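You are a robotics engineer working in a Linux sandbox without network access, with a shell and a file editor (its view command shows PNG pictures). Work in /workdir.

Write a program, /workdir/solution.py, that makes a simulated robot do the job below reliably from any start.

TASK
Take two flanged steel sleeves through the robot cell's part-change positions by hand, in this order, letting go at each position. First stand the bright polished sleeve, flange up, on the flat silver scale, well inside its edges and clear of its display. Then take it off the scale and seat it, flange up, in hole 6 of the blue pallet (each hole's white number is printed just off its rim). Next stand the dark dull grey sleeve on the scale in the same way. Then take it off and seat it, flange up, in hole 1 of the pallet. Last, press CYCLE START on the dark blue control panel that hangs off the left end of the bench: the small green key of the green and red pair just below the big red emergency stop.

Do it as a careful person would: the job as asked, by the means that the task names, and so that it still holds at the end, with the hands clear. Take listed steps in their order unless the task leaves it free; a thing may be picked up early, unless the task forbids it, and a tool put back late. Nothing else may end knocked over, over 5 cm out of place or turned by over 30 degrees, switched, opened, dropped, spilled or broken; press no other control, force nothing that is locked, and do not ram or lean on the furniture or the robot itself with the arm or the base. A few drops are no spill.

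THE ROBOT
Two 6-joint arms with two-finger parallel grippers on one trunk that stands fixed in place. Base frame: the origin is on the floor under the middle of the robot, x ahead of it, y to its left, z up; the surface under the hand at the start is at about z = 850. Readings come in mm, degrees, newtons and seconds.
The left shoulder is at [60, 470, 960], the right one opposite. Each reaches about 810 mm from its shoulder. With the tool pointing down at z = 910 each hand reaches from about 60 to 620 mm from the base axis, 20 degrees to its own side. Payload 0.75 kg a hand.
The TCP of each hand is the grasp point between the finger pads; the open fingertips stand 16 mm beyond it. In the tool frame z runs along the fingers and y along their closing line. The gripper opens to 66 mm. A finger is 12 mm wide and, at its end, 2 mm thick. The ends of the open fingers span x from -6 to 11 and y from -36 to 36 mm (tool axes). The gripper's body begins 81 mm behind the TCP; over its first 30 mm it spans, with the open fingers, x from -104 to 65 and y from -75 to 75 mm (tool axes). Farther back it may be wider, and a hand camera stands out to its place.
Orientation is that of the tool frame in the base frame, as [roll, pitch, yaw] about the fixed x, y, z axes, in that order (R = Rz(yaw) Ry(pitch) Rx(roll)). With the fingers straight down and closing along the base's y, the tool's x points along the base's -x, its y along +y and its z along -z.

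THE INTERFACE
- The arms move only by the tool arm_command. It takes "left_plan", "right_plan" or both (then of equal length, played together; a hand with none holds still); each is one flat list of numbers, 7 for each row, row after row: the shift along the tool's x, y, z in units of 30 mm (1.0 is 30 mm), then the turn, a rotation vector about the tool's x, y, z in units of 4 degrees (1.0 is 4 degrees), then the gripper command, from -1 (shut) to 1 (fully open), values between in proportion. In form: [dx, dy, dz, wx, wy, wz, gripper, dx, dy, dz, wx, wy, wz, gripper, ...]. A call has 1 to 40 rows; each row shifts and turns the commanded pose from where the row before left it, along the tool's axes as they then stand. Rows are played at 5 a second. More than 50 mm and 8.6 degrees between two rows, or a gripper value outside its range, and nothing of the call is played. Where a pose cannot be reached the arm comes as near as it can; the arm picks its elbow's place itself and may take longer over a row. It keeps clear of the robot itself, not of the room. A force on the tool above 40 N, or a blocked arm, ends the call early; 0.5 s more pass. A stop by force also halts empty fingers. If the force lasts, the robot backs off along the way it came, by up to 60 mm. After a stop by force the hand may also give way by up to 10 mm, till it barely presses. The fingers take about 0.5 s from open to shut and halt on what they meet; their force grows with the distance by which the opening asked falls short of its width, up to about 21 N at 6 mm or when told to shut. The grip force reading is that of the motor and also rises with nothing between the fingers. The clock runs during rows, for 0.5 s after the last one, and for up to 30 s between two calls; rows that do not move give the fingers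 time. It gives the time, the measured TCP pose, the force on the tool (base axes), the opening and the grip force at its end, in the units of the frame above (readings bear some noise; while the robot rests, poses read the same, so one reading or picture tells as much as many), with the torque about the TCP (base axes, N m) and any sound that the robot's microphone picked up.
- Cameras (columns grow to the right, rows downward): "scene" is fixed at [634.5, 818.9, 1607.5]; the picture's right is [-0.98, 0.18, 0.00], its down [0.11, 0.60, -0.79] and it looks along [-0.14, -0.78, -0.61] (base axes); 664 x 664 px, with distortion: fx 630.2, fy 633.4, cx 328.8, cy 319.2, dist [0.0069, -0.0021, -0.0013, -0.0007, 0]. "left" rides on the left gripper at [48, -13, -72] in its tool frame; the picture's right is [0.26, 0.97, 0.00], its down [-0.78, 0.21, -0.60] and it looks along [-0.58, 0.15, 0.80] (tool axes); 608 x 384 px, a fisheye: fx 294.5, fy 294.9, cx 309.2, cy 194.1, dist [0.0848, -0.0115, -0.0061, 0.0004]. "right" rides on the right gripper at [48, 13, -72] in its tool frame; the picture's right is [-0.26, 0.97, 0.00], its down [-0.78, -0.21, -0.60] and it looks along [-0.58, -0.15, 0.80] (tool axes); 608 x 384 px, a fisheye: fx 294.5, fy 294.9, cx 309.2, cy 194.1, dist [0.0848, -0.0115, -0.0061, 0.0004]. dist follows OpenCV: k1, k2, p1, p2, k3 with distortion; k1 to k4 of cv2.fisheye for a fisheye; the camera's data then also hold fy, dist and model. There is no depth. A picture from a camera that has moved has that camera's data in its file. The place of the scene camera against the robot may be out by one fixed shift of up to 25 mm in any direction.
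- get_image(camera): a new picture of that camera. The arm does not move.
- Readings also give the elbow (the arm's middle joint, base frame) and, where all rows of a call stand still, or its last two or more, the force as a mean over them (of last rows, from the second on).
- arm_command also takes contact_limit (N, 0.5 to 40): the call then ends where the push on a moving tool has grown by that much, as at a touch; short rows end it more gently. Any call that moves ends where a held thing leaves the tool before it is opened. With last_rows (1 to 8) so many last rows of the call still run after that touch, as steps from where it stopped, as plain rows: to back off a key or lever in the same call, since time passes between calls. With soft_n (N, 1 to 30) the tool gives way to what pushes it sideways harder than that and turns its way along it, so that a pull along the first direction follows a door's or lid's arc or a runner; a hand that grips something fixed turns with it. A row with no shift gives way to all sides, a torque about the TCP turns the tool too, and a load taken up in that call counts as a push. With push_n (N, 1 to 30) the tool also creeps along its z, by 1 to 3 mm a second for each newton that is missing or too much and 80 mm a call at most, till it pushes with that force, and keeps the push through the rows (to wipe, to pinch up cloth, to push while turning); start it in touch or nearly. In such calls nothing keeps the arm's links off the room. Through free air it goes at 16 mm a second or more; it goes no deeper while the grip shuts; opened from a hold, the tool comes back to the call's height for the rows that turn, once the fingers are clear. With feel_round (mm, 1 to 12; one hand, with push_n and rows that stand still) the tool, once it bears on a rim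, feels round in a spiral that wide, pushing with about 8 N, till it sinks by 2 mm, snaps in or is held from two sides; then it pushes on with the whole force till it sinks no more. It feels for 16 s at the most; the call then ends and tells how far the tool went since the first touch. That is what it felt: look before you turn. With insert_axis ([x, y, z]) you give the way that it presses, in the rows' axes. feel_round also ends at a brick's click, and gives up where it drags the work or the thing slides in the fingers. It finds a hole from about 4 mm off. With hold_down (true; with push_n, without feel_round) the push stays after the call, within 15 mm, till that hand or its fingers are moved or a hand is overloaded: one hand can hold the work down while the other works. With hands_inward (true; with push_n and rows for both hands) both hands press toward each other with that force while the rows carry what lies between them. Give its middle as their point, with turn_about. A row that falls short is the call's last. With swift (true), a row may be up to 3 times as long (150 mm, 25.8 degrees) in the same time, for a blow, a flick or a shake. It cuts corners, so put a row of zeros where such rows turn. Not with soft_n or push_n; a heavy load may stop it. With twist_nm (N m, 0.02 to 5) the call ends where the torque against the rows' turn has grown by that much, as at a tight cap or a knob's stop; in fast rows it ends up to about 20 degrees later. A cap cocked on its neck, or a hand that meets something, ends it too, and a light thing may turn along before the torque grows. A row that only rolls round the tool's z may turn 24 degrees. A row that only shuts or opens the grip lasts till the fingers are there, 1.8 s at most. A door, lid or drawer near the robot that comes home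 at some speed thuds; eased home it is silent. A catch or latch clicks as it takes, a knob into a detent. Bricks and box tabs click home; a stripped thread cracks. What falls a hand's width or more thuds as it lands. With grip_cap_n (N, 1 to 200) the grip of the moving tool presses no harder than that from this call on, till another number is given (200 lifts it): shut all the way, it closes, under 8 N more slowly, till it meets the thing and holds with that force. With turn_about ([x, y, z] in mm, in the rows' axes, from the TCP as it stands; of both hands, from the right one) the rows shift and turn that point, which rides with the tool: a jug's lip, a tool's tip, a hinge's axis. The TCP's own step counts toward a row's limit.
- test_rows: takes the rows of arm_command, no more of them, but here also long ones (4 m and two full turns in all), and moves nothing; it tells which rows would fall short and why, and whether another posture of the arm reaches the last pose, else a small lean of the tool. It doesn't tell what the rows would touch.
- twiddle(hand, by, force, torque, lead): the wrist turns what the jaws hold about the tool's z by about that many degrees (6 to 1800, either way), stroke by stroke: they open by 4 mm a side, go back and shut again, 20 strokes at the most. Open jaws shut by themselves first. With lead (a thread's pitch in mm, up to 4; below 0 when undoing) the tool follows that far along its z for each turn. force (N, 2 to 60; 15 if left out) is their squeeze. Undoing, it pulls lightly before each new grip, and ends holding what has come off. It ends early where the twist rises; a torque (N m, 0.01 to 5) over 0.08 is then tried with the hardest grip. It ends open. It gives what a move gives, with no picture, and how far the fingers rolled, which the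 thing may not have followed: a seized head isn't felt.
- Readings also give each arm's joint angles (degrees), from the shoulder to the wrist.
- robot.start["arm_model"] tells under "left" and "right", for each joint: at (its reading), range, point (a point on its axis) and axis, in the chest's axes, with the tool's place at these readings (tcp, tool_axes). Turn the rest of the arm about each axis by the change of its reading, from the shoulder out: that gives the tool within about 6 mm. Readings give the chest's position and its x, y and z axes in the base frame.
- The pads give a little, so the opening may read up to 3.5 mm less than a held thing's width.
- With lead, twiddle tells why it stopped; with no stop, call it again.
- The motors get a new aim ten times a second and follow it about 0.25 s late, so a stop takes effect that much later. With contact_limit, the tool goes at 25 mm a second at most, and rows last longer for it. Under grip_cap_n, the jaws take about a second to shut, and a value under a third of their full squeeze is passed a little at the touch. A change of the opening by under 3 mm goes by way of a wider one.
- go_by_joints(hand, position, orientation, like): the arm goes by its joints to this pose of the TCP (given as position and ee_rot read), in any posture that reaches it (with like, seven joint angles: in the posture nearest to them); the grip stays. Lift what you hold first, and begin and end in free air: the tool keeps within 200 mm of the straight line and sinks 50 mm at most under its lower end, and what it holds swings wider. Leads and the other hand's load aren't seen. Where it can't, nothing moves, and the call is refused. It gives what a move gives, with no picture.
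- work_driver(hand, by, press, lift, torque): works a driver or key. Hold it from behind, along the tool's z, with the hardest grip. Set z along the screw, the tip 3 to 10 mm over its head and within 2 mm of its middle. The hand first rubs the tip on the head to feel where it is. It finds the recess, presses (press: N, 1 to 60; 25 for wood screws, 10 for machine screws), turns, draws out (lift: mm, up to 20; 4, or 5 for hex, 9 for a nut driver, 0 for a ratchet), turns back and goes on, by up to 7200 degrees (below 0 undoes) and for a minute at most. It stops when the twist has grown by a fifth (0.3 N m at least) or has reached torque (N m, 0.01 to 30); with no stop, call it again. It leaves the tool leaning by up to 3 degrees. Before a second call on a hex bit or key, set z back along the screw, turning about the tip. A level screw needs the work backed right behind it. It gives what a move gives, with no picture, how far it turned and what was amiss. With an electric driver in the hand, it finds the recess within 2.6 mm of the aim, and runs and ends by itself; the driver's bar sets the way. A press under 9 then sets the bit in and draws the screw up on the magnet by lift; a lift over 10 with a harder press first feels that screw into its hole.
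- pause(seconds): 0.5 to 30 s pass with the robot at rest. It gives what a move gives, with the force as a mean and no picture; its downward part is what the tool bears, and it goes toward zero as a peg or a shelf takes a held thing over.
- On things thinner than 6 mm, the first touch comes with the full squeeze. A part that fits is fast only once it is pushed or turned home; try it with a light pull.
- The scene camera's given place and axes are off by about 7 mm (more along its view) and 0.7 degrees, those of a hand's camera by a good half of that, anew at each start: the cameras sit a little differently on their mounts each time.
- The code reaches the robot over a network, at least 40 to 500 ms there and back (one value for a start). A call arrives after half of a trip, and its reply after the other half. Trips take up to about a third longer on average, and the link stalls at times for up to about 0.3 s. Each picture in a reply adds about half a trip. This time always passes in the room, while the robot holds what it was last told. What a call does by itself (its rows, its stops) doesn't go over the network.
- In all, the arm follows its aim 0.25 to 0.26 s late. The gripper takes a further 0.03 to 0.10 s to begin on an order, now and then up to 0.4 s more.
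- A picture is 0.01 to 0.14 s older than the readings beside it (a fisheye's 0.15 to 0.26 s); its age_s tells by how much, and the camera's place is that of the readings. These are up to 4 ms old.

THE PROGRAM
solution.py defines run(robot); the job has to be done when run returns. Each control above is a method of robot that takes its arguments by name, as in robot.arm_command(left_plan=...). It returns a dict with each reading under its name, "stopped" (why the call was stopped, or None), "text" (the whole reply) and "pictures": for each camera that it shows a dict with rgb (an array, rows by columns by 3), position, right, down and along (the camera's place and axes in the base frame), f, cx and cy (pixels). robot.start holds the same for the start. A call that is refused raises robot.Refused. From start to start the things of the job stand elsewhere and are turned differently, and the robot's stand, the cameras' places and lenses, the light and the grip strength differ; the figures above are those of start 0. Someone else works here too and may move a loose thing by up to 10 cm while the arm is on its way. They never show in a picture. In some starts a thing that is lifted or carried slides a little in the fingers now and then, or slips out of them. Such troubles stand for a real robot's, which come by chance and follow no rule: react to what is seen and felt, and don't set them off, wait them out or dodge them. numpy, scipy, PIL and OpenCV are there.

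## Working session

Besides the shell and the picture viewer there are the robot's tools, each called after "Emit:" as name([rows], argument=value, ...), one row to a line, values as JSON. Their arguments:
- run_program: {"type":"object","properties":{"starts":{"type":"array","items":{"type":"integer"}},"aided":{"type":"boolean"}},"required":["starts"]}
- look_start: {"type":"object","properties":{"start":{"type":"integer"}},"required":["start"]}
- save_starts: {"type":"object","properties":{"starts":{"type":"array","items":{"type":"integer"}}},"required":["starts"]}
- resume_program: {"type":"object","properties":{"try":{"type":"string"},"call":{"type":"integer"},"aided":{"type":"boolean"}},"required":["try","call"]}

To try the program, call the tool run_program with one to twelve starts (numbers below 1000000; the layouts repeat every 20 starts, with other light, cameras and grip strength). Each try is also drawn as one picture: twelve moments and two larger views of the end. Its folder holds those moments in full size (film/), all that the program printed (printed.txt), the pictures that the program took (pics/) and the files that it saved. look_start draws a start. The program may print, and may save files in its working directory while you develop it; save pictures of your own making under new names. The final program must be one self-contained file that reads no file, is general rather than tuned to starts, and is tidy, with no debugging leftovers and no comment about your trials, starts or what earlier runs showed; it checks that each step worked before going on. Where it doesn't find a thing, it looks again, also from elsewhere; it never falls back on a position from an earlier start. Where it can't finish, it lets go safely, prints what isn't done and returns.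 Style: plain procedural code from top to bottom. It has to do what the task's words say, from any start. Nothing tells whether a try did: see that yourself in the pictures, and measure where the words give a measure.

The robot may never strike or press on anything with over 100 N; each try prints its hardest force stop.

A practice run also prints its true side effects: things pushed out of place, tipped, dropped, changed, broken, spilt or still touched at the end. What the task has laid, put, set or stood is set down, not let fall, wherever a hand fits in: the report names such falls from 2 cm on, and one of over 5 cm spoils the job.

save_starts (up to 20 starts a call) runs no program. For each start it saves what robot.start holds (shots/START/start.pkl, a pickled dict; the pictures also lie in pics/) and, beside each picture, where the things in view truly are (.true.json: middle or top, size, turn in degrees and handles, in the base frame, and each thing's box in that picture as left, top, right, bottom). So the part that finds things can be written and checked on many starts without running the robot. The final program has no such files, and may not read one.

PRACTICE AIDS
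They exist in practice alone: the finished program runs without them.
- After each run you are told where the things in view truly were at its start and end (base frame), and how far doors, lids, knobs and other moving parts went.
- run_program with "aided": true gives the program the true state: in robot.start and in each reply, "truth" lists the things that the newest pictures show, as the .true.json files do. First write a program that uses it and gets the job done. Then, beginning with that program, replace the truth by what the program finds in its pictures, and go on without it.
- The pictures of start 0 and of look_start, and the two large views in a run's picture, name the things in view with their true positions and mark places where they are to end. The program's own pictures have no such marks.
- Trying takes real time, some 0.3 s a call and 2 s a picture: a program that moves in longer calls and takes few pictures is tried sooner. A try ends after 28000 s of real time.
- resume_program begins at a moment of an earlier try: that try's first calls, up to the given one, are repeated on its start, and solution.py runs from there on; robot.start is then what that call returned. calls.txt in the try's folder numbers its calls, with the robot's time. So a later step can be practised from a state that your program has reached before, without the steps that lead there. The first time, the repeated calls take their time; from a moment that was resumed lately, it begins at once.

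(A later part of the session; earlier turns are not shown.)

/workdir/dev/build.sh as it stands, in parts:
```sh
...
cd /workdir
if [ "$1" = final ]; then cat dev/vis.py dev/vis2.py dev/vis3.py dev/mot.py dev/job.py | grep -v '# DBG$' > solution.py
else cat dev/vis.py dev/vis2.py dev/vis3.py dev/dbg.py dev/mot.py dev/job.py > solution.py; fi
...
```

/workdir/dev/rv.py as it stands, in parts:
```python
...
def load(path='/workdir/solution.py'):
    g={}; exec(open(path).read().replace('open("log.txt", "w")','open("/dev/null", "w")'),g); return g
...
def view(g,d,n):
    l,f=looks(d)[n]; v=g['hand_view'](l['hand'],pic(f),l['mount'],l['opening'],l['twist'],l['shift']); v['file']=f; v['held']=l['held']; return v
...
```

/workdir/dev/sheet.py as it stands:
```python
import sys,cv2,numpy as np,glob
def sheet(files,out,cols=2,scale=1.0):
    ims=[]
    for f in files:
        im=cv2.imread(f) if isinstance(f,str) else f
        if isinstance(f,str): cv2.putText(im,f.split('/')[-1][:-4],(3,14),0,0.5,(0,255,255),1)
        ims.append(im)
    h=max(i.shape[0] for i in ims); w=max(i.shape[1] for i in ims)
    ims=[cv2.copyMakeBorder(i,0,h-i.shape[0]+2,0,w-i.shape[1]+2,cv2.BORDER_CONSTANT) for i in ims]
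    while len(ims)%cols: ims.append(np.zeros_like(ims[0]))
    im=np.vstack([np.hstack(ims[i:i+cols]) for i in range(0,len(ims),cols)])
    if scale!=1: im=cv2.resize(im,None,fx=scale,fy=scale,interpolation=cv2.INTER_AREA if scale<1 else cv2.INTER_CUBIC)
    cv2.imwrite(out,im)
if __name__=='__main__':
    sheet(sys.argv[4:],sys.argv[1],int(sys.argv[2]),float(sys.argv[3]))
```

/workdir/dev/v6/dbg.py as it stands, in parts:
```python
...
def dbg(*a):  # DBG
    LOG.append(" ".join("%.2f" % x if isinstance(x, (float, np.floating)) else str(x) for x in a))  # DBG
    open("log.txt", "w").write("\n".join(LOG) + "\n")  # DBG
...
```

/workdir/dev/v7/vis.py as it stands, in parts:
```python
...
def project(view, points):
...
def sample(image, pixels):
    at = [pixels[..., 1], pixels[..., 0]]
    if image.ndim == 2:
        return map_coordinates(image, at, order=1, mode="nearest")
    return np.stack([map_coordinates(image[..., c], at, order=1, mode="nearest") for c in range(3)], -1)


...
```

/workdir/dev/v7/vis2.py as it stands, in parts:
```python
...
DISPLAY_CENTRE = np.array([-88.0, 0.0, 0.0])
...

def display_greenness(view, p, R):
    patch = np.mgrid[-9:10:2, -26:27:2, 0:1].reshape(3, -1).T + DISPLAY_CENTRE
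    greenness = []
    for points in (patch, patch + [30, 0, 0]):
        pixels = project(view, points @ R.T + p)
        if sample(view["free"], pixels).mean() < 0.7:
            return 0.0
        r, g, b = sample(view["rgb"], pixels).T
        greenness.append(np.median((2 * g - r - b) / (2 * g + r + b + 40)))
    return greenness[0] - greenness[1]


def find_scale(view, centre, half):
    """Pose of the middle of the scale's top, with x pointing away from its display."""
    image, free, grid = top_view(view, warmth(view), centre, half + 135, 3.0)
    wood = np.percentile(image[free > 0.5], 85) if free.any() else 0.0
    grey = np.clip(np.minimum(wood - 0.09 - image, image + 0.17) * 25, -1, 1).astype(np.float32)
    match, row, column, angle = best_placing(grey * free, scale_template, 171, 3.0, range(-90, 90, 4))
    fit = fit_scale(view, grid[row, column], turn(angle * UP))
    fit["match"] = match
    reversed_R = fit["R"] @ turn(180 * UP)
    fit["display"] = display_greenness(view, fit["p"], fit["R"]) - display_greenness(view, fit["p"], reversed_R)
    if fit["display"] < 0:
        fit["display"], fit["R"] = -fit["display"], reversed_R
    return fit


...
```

View /workdir/dev/z.png

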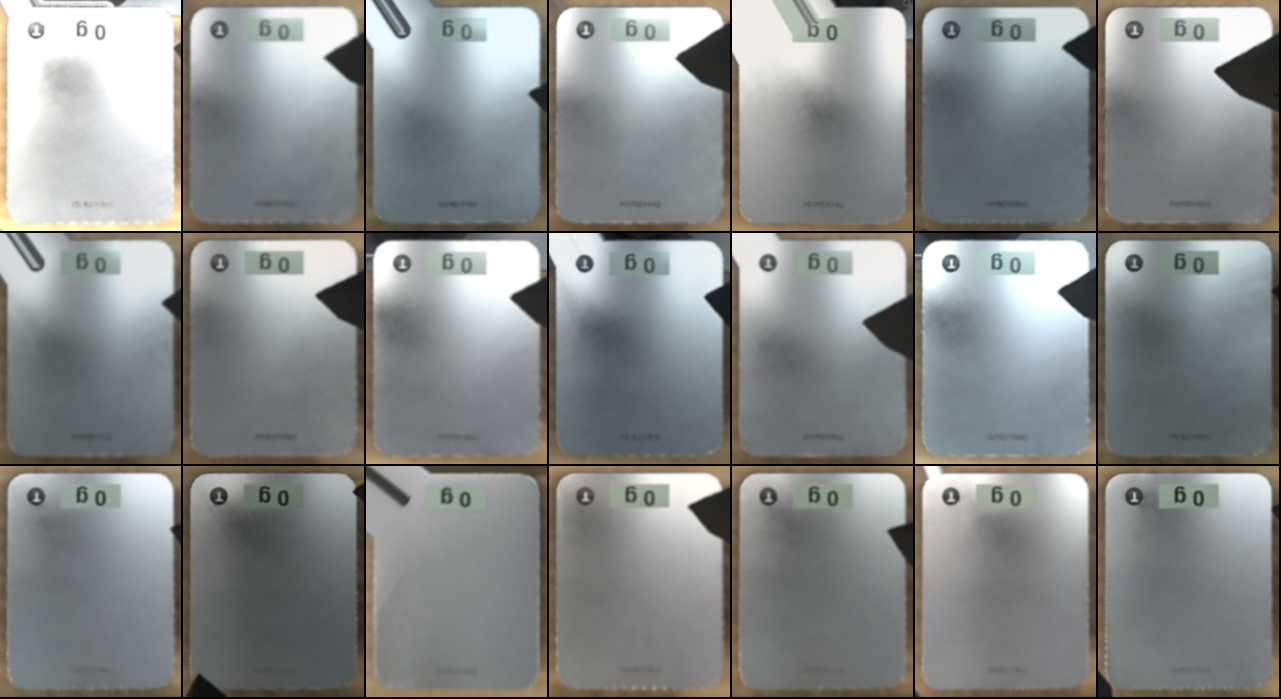

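```bash
cd /workdir && python3 - <<'EOF'
import pickle,numpy as np,glob,cv2,os
out=pickle.load(open('dev/scales.pkl','rb'))
r=[]
for o in out:
    t=o['top'].mean(2); v=[]
    for T in (t,t[::-1,::-1]):
        P=T[115-88-9:115-88+10:2,90-26:90+27:2]
        a,b=np.percentile(P,[5,50]); v.append(np.log((b+20)/(a+20)))
    r.append((round(v[0]-v[1],3),round(v[0],3),round(v[1],3),o['n']))
r.sort(); print([tuple(map(float,x)) for x in r[:8]]); print([tuple(map(float,x)) for x in r if x[3]==5020], np.median([x[0] for x in r]), max(x[2] for x in r))
rows=[]
D={}
for d in sorted(glob.glob('runs/0*')): D[int(d.split('start')[1])]=d+'/pics'
for d in glob.glob('shots/*'): D[int(d.split('/')[1])]=d+'/pics'
for n,d in D.items():
    if not os.path.exists(d+'/000_left.png'): continue
    rows.append([n]+[np.median(cv2.imread(f'{d}/000_{c}.png')) for c in ('scene','left','right')])
rows=np.array(rows); print(len(rows))
for k in (1,2,3):
    o=rows[rows[:,k].argsort()]; print('low',o[:5,[0,k]].astype(int).tolist(),'median',np.median(o[:,k]),'high',o[-6:,[0,k]].astype(int).tolist())
EOF
python3 - <<'EOF'
import sys; sys.path.insert(0,'/workdir/dev')
from sheet import sheet
import cv2
ims=[]
for d in ('036_start5020','030_start5010' ,'027_start5000'):
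    for c in ('scene','left','right'):
        ims.append(cv2.resize(cv2.imread(f'/workdir/runs/{d}/pics/000_{c}.png'),(380,280),interpolation=cv2.INTER_AREA))
sheet(ims,'/workdir/dev/z.png',3)
EOF
```

```text
[(0.146, 0.281, 0.134, 9.0), (0.163, 0.312, 0.148, 29.0), (0.207, 0.341, 0.134, 5013.0), (0.216, 0.336, 0.121, 76.0), (0.225, 0.338, 0.113, 116.0), (0.241, 0.38, 0.139, 73.0), (0.244, 0.368, 0.123, 113.0), (0.247, 0.388, 0.141, 129.0)]
[(0.388, 0.478, 0.091, 5020.0)] 0.475 0.155
115
low [[36, 59], [33, 61], [5013, 61], [151, 64], [11, 64]] median 87.0 high [[5007, 105], [5, 106], [104, 106], [201, 112], [5027, 113], [43, 118]]
low [[33, 82], [41, 86], [5011, 86], [47, 90], [208, 90]] median 106.0 high [[5010, 121], [49, 125], [5021, 127], [221, 131], [5000, 134], [9, 138]]
low [[5034, 73], [5006, 83], [41, 85], [5016, 85], [5026, 86]] median 105.0 high [[128, 123], [26, 124], [55, 126], [0, 133], [32, 135], [5020, 205]]
```

View /workdir/dev/z.png

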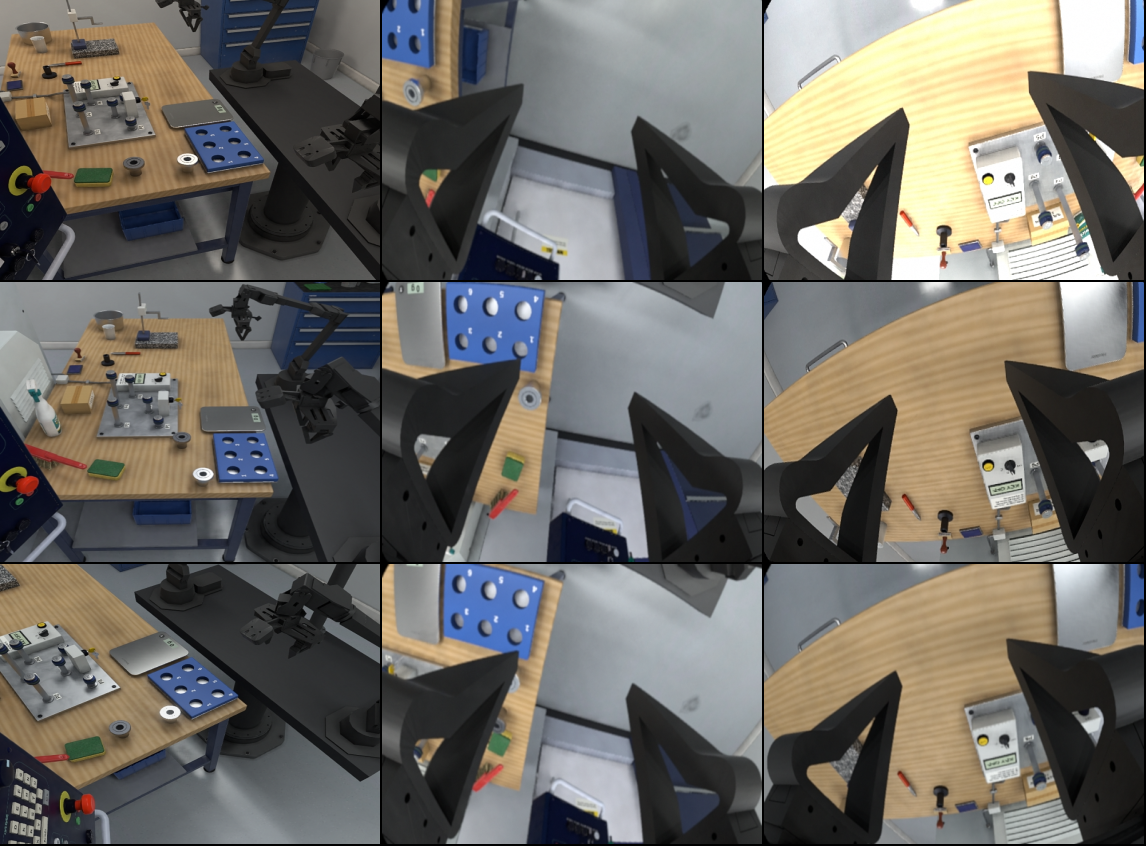

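```bash
cd /workdir && python3 - <<'EOF'
import re
for f in ('dev/vis.py','dev/vis2.py'):
    s=open(f).read()
    if 'def display_greenness' in s:
        old=s[s.index('def display_greenness'):s.index('def find_scale(')]
        new='''def display_likeness(view, p, R):
    """How clearly the display's green ground and dark digits show where this pose has them; glare leaves the digits."""
    patch = np.mgrid[-9:10:2, -26:27:2, 0:1].reshape(3, -1).T + DISPLAY_CENTRE
    pixels = project(view, np.stack([patch, patch + [30, 0, 0]]) @ R.T + p)
    if sample(view["free"], pixels).mean(1).min() < 0.7:
        return 0.0
    r, g, b = np.moveaxis(sample(view["rgb"], pixels), -1, 0)
    green, beside = np.median((2 * g - r - b) / (2 * g + r + b + 40), 1)
    digits, ground = np.percentile(g[0], (5, 50))
    return green - beside + 0.08 * max(np.log((ground + 20) / (digits + 20)) - 0.15, 0.0)


'''
        s=s.replace(old,new).replace('display_greenness','display_likeness')
        open(f,'w').write(s); print(f)
EOF
sh dev/build.sh final; awk 'length>120{print FILENAME": "FNR": "length}' solution.py; python3 dev/t34.py | head -6; du -sh shots; df -h /workdir | tail -1
```

```text
dev/vis2.py
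96
5020 disp 0.025 sh 0.94 n 188 m 0.78 [217.6 219.3 219.9]
9 disp 0.033 sh 0.93 n 188 m 0.79 [118.3 124.8 128.5]
29 disp 0.037 sh 0.96 n 180 m 0.77 [128.1 134.3 137.7]
5013 disp 0.039 sh 0.98 n 166 m 0.77 [107.3 118.9 124.6]
116 disp 0.041 sh 0.96 n 164 m 0.77 [101.  108.1 111.7]
75M	shots
/dev/vda        252G  4.5G   77G   6% /
```

Emit:
save_starts(starts=[240,241,242,243,244,245,246,247,248,249,250,251,252,253,254,255,256,257,258,259])

```text
shots/240: start.pkl, pics/000_scene.true.json, pics/000_right.true.json, pics/000_left.true.json
shots/241: start.pkl, pics/000_scene.true.json, pics/000_right.true.json, pics/000_left.true.json
shots/242: start.pkl, pics/000_scene.true.json, pics/000_right.true.json, pics/000_left.true.json
shots/243: start.pkl, pics/000_scene.true.json, pics/000_right.true.json, pics/000_left.true.json
shots/244: start.pkl, pics/000_scene.true.json, pics/000_right.true.json, pics/000_left.true.json
shots/245: start.pkl, pics/000_scene.true.json, pics/000_right.true.json, pics/000_left.true.json
shots/246: start.pkl, pics/000_scene.true.json, pics/000_right.true.json, pics/000_left.true.json
shots/247: start.pkl, pics/000_scene.true.json, pics/000_right.true.json, pics/000_left.true.json
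shots/248: start.pkl, pics/000_scene.true.json, pics/000_right.true.json, pics/000_left.true.json
shots/249: start.pkl, pics/000_scene.true.json, pics/000_right.true.json, pics/000_left.true.json
shots/250: start.pkl, pics/000_scene.true.json, pics/000_right.true.json, pics/000_left.true.json
shots/251: start.pkl, pics/000_scene.true.json, pics/000_right.true.json, pics/000_left.true.json
shots/252: start.pkl, pics/000_scene.true.json, pics/000_right.true.json, pics/000_left.true.json
shots/253: start.pkl, pics/000_scene.true.json, pics/000_right.true.json, pics/000_left.true.json
shots/254: start.pkl, pics/000_scene.true.json, pics/000_right.true.json, pics/000_left.true.json
shots/255: start.pkl, pics/000_scene.true.json, pics/000_right.true.json, pics/000_left.true.json
shots/256: start.pkl, pics/000_scene.true.json, pics/000_right.true.json, pics/000_left.true.json
shots/257: start.pkl, pics/000_scene.true.json, pics/000_right.true.json, pics/000_left.true.json
shots/258: start.pkl, pics/000_scene.true.json, pics/000_right.true.json, pics/000_left.true.json
shots/259: start.pkl, pics/000_scene.true.json, pics/000_right.true.json, pics/000_left.true.json
```

Emit:
save_starts(starts=[260,261,262,263,264,265,266,267,268,269,270,271,272,273,274,275,276,277,278,279])

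```text
shots/260: start.pkl, pics/000_scene.true.json, pics/000_right.true.json, pics/000_left.true.json
shots/261: start.pkl, pics/000_scene.true.json, pics/000_right.true.json, pics/000_left.true.json
shots/262: start.pkl, pics/000_scene.true.json, pics/000_right.true.json, pics/000_left.true.json
shots/263: start.pkl, pics/000_scene.true.json, pics/000_right.true.json, pics/000_left.true.json
shots/264: start.pkl, pics/000_scene.true.json, pics/000_right.true.json, pics/000_left.true.json
shots/265: start.pkl, pics/000_scene.true.json, pics/000_right.true.json, pics/000_left.true.json
shots/266: start.pkl, pics/000_scene.true.json, pics/000_right.true.json, pics/000_left.true.json
shots/267: start.pkl, pics/000_scene.true.json, pics/000_right.true.json, pics/000_left.true.json
shots/268: start.pkl, pics/000_scene.true.json, pics/000_right.true.json, pics/000_left.true.json
shots/269: start.pkl, pics/000_scene.true.json, pics/000_right.true.json, pics/000_left.true.json
shots/270: start.pkl, pics/000_scene.true.json, pics/000_right.true.json, pics/000_left.true.json
shots/271: start.pkl, pics/000_scene.true.json, pics/000_right.true.json, pics/000_left.true.json
shots/272: start.pkl, pics/000_scene.true.json, pics/000_right.true.json, pics/000_left.true.json
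shots/273: start.pkl, pics/000_scene.true.json, pics/000_right.true.json, pics/000_left.true.json
shots/274: start.pkl, pics/000_scene.true.json, pics/000_right.true.json, pics/000_left.true.json
shots/275: start.pkl, pics/000_scene.true.json, pics/000_right.true.json, pics/000_left.true.json
shots/276: start.pkl, pics/000_scene.true.json, pics/000_right.true.json, pics/000_left.true.json
shots/277: start.pkl, pics/000_scene.true.json, pics/000_right.true.json, pics/000_left.true.json
shots/278: start.pkl, pics/000_scene.true.json, pics/000_right.true.json, pics/000_left.true.json
shots/279: start.pkl, pics/000_scene.true.json, pics/000_right.true.json, pics/000_left.true.json
```

Emit:
save_starts(starts=[280,281,282,283,284,285,286,287,288,289,290,291,292,293,294,295,296,297,298,299])

```text
shots/280: start.pkl, pics/000_scene.true.json, pics/000_right.true.json, pics/000_left.true.json
shots/281: start.pkl, pics/000_scene.true.json, pics/000_right.true.json, pics/000_left.true.json
shots/282: start.pkl, pics/000_scene.true.json, pics/000_right.true.json, pics/000_left.true.json
shots/283: start.pkl, pics/000_scene.true.json, pics/000_right.true.json, pics/000_left.true.json
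shots/284: start.pkl, pics/000_scene.true.json, pics/000_right.true.json, pics/000_left.true.json
shots/285: start.pkl, pics/000_scene.true.json, pics/000_right.true.json, pics/000_left.true.json
shots/286: start.pkl, pics/000_scene.true.json, pics/000_right.true.json, pics/000_left.true.json
shots/287: start.pkl, pics/000_scene.true.json, pics/000_right.true.json, pics/000_left.true.json
shots/288: start.pkl, pics/000_scene.true.json, pics/000_right.true.json, pics/000_left.true.json
shots/289: start.pkl, pics/000_scene.true.json, pics/000_right.true.json, pics/000_left.true.json
shots/290: start.pkl, pics/000_scene.true.json, pics/000_right.true.json, pics/000_left.true.json
shots/291: start.pkl, pics/000_scene.true.json, pics/000_right.true.json, pics/000_left.true.json
shots/292: start.pkl, pics/000_scene.true.json, pics/000_right.true.json, pics/000_left.true.json
shots/293: start.pkl, pics/000_scene.true.json, pics/000_right.true.json, pics/000_left.true.json
shots/294: start.pkl, pics/000_scene.true.json, pics/000_right.true.json, pics/000_left.true.json
shots/295: start.pkl, pics/000_scene.true.json, pics/000_right.true.json, pics/000_left.true.json
shots/296: start.pkl, pics/000_scene.true.json, pics/000_right.true.json, pics/000_left.true.json
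shots/297: start.pkl, pics/000_scene.true.json, pics/000_right.true.json, pics/000_left.true.json
shots/298: start.pkl, pics/000_scene.true.json, pics/000_right.true.json, pics/000_left.true.json
shots/299: start.pkl, pics/000_scene.true.json, pics/000_right.true.json, pics/000_left.true.json
```

Emit:
save_starts(starts=[300,301,302,303,304,305,306,307,308,309,310,311,312,313,314,315,316,317,318,319])

```text
shots/300: start.pkl, pics/000_scene.true.json, pics/000_right.true.json, pics/000_left.true.json
shots/301: start.pkl, pics/000_scene.true.json, pics/000_right.true.json, pics/000_left.true.json
shots/302: start.pkl, pics/000_scene.true.json, pics/000_right.true.json, pics/000_left.true.json
shots/303: start.pkl, pics/000_scene.true.json, pics/000_right.true.json, pics/000_left.true.json
shots/304: start.pkl, pics/000_scene.true.json, pics/000_right.true.json, pics/000_left.true.json
shots/305: start.pkl, pics/000_scene.true.json, pics/000_right.true.json, pics/000_left.true.json
shots/306: start.pkl, pics/000_scene.true.json, pics/000_right.true.json, pics/000_left.true.json
shots/307: start.pkl, pics/000_scene.true.json, pics/000_right.true.json, pics/000_left.true.json
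shots/308: start.pkl, pics/000_scene.true.json, pics/000_right.true.json, pics/000_left.true.json
shots/309: start.pkl, pics/000_scene.true.json, pics/000_right.true.json, pics/000_left.true.json
shots/310: start.pkl, pics/000_scene.true.json, pics/000_right.true.json, pics/000_left.true.json
shots/311: start.pkl, pics/000_scene.true.json, pics/000_right.true.json, pics/000_left.true.json
shots/312: start.pkl, pics/000_scene.true.json, pics/000_right.true.json, pics/000_left.true.json
shots/313: start.pkl, pics/000_scene.true.json, pics/000_right.true.json, pics/000_left.true.json
shots/314: start.pkl, pics/000_scene.true.json, pics/000_right.true.json, pics/000_left.true.json
shots/315: start.pkl, pics/000_scene.true.json, pics/000_right.true.json, pics/000_left.true.json
shots/316: start.pkl, pics/000_scene.true.json, pics/000_right.true.json, pics/000_left.true.json
shots/317: start.pkl, pics/000_scene.true.json, pics/000_right.true.json, pics/000_left.true.json
shots/318: start.pkl, pics/000_scene.true.json, pics/000_right.true.json, pics/000_left.true.json
shots/319: start.pkl, pics/000_scene.true.json, pics/000_right.true.json, pics/000_left.true.json
```

Emit:
save_starts(starts=[320,321,322,323,324,325,326,327,328,329,330,331,332,333,334,335,336,337,338,339])

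```text
shots/320: start.pkl, pics/000_scene.true.json, pics/000_right.true.json, pics/000_left.true.json
shots/321: start.pkl, pics/000_scene.true.json, pics/000_right.true.json, pics/000_left.true.json
shots/322: start.pkl, pics/000_scene.true.json, pics/000_right.true.json, pics/000_left.true.json
shots/323: start.pkl, pics/000_scene.true.json, pics/000_right.true.json, pics/000_left.true.json
shots/324: start.pkl, pics/000_scene.true.json, pics/000_right.true.json, pics/000_left.true.json
shots/325: start.pkl, pics/000_scene.true.json, pics/000_right.true.json, pics/000_left.true.json
shots/326: start.pkl, pics/000_scene.true.json, pics/000_right.true.json, pics/000_left.true.json
shots/327: start.pkl, pics/000_scene.true.json, pics/000_right.true.json, pics/000_left.true.json
shots/328: start.pkl, pics/000_scene.true.json, pics/000_right.true.json, pics/000_left.true.json
shots/329: start.pkl, pics/000_scene.true.json, pics/000_right.true.json, pics/000_left.true.json
shots/330: start.pkl, pics/000_scene.true.json, pics/000_right.true.json, pics/000_left.true.json
shots/331: start.pkl, pics/000_scene.true.json, pics/000_right.true.json, pics/000_left.true.json
shots/332: start.pkl, pics/000_scene.true.json, pics/000_right.true.json, pics/000_left.true.json
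shots/333: start.pkl, pics/000_scene.true.json, pics/000_right.true.json, pics/000_left.true.json
shots/334: start.pkl, pics/000_scene.true.json, pics/000_right.true.json, pics/000_left.true.json
shots/335: start.pkl, pics/000_scene.true.json, pics/000_right.true.json, pics/000_left.true.json
shots/336: start.pkl, pics/000_scene.true.json, pics/000_right.true.json, pics/000_left.true.json
shots/337: start.pkl, pics/000_scene.true.json, pics/000_right.true.json, pics/000_left.true.json
shots/338: start.pkl, pics/000_scene.true.json, pics/000_right.true.json, pics/000_left.true.json
shots/339: start.pkl, pics/000_scene.true.json, pics/000_right.true.json, pics/000_left.true.json
```

Emit:
save_starts(starts=[340,341,342,343,344,345,346,347,348,349,350,351,352,353,354,355,356,357,358,359])

```text
shots/340: start.pkl, pics/000_scene.true.json, pics/000_right.true.json, pics/000_left.true.json
shots/341: start.pkl, pics/000_scene.true.json, pics/000_right.true.json, pics/000_left.true.json
shots/342: start.pkl, pics/000_scene.true.json, pics/000_right.true.json, pics/000_left.true.json
shots/343: start.pkl, pics/000_scene.true.json, pics/000_right.true.json, pics/000_left.true.json
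shots/344: start.pkl, pics/000_scene.true.json, pics/000_right.true.json, pics/000_left.true.json
shots/345: start.pkl, pics/000_scene.true.json, pics/000_right.true.json, pics/000_left.true.json
shots/346: start.pkl, pics/000_scene.true.json, pics/000_right.true.json, pics/000_left.true.json
shots/347: start.pkl, pics/000_scene.true.json, pics/000_right.true.json, pics/000_left.true.json
shots/348: start.pkl, pics/000_scene.true.json, pics/000_right.true.json, pics/000_left.true.json
shots/349: start.pkl, pics/000_scene.true.json, pics/000_right.true.json, pics/000_left.true.json
shots/350: start.pkl, pics/000_scene.true.json, pics/000_right.true.json, pics/000_left.true.json
shots/351: start.pkl, pics/000_scene.true.json, pics/000_right.true.json, pics/000_left.true.json
shots/352: start.pkl, pics/000_scene.true.json, pics/000_right.true.json, pics/000_left.true.json
shots/353: start.pkl, pics/000_scene.true.json, pics/000_right.true.json, pics/000_left.true.json
shots/354: start.pkl, pics/000_scene.true.json, pics/000_right.true.json, pics/000_left.true.json
shots/355: start.pkl, pics/000_scene.true.json, pics/000_right.true.json, pics/000_left.true.json
shots/356: start.pkl, pics/000_scene.true.json, pics/000_right.true.json, pics/000_left.true.json
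shots/357: start.pkl, pics/000_scene.true.json, pics/000_right.true.json, pics/000_left.true.json
shots/358: start.pkl, pics/000_scene.true.json, pics/000_right.true.json, pics/000_left.true.json
shots/359: start.pkl, pics/000_scene.true.json, pics/000_right.true.json, pics/000_left.true.json
```

```bash
cd /workdir && cat > dev/cams.py <<'EOF'
import numpy as np,glob,cv2,os
D={}
for d in sorted(glob.glob('runs/0*')): D[int(d.split('start')[1])]=d+'/pics'
for d in glob.glob('shots/*'): D[int(d.split('/')[1])]=d+'/pics'
N=[n for n,d in D.items() if os.path.exists(d+'/000_left.png')]; print(len(N))
for c in ('scene','left','right'):
    rows=[]
    for n in N:
        im=cv2.imread(f'{D[n]}/000_{c}.png').astype(np.float32); g=im.mean(2)
        a=g-cv2.GaussianBlur(g,(0,0),1.0); b=g-cv2.GaussianBlur(g,(0,0),4.0)
        m=im.mean((0,1))
        rows.append([np.median(im),100*(im.max(2)>253).mean(),np.percentile(np.abs(a),99.5)/np.percentile(np.abs(b),99.5)*100,10*np.median(np.abs(a)),100*m[2]/m[0],200*m[1]/(m[0]+m[2])])
    rows=np.array(rows)
    for k,name in enumerate(('grey','sat%','sharp','noise','r/b','g')):
        o=rows[:,k].argsort(); f=lambda I:' '.join('%d:%.0f'%(N[i],rows[i,k]) for i in I)
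        print(c,name,'| low',f(o[:4]),'| med %.0f'%np.median(rows[:,k]),'| high',f(o[-5:]))
EOF
python3 dev/cams.py
```

```text
235
scene grey | low 276:49 313:51 353:52 311:55 | med 89 | high 201:112 251:112 5027:113 279:117 43:118
scene sat% | low 21:0 49:0 45:0 33:0 | med 0 | high 5013:2 29:3 126:4 354:5 261:6
scene sharp | low 26:33 122:33 309:33 269:33 | med 45 | high 5006:57 240:57 301:57 354:59 312:60
scene noise | low 352:5 266:5 200:5 47:5 | med 6 | high 275:7 286:7 5022:7 285:7 245:8
scene r/b | low 130:83 326:86 289:89 292:89 | med 102 | high 207:118 5020:119 264:120 5002:120 116:123
scene g | low 28:96 349:97 291:97 29:98 | med 100 | high 278:103 285:103 5033:103 130:103 351:103
left grey | low 266:74 33:82 297:84 41:86 | med 105 | high 221:131 257:131 279:132 5000:134 9:138
left sat% | low 0:0 21:0 41:0 34:0 | med 0 | high 339:0 221:0 5021:0 9:0 279:0
left sharp | low 7:21 5000:23 280:23 5020:23 | med 35 | high 13:49 329:49 281:49 265:50 326:50
left noise | low 7:5 122:5 282:5 302:5 | med 5 | high 286:6 260:6 9:7 221:7 279:7
left r/b | low 358:72 267:80 314:80 12:81 | med 91 | high 234:102 241:102 19:103 17:103 256:105
left g | low 134:96 207:97 341:97 249:97 | med 99 | high 301:102 5019:102 241:102 124:102 142:103
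right grey | low 5034:73 327:74 5006:83 41:85 | med 104 | high 32:135 245:137 257:137 260:146 5020:205
right sat% | low 3:0 5:0 9:0 6:0 | med 0 | high 320:1 260:1 0:1 2:2 5020:41
right sharp | low 271:27 254:27 116:28 253:29 | med 40 | high 167:54 339:54 350:55 240:55 51:56
right noise | low 116:5 5034:6 5017:6 5026:6 | med 6 | high 123:7 119:7 301:8 32:8 5020:10
right r/b | low 272:110 242:111 335:113 285:114 | med 127 | high 286:148 93:149 256:149 331:154 5033:156
right g | low 331:98 342:98 286:99 344:100 | med 103 | high 5006:105 34:106 5013:106 5020:106 274:106
```

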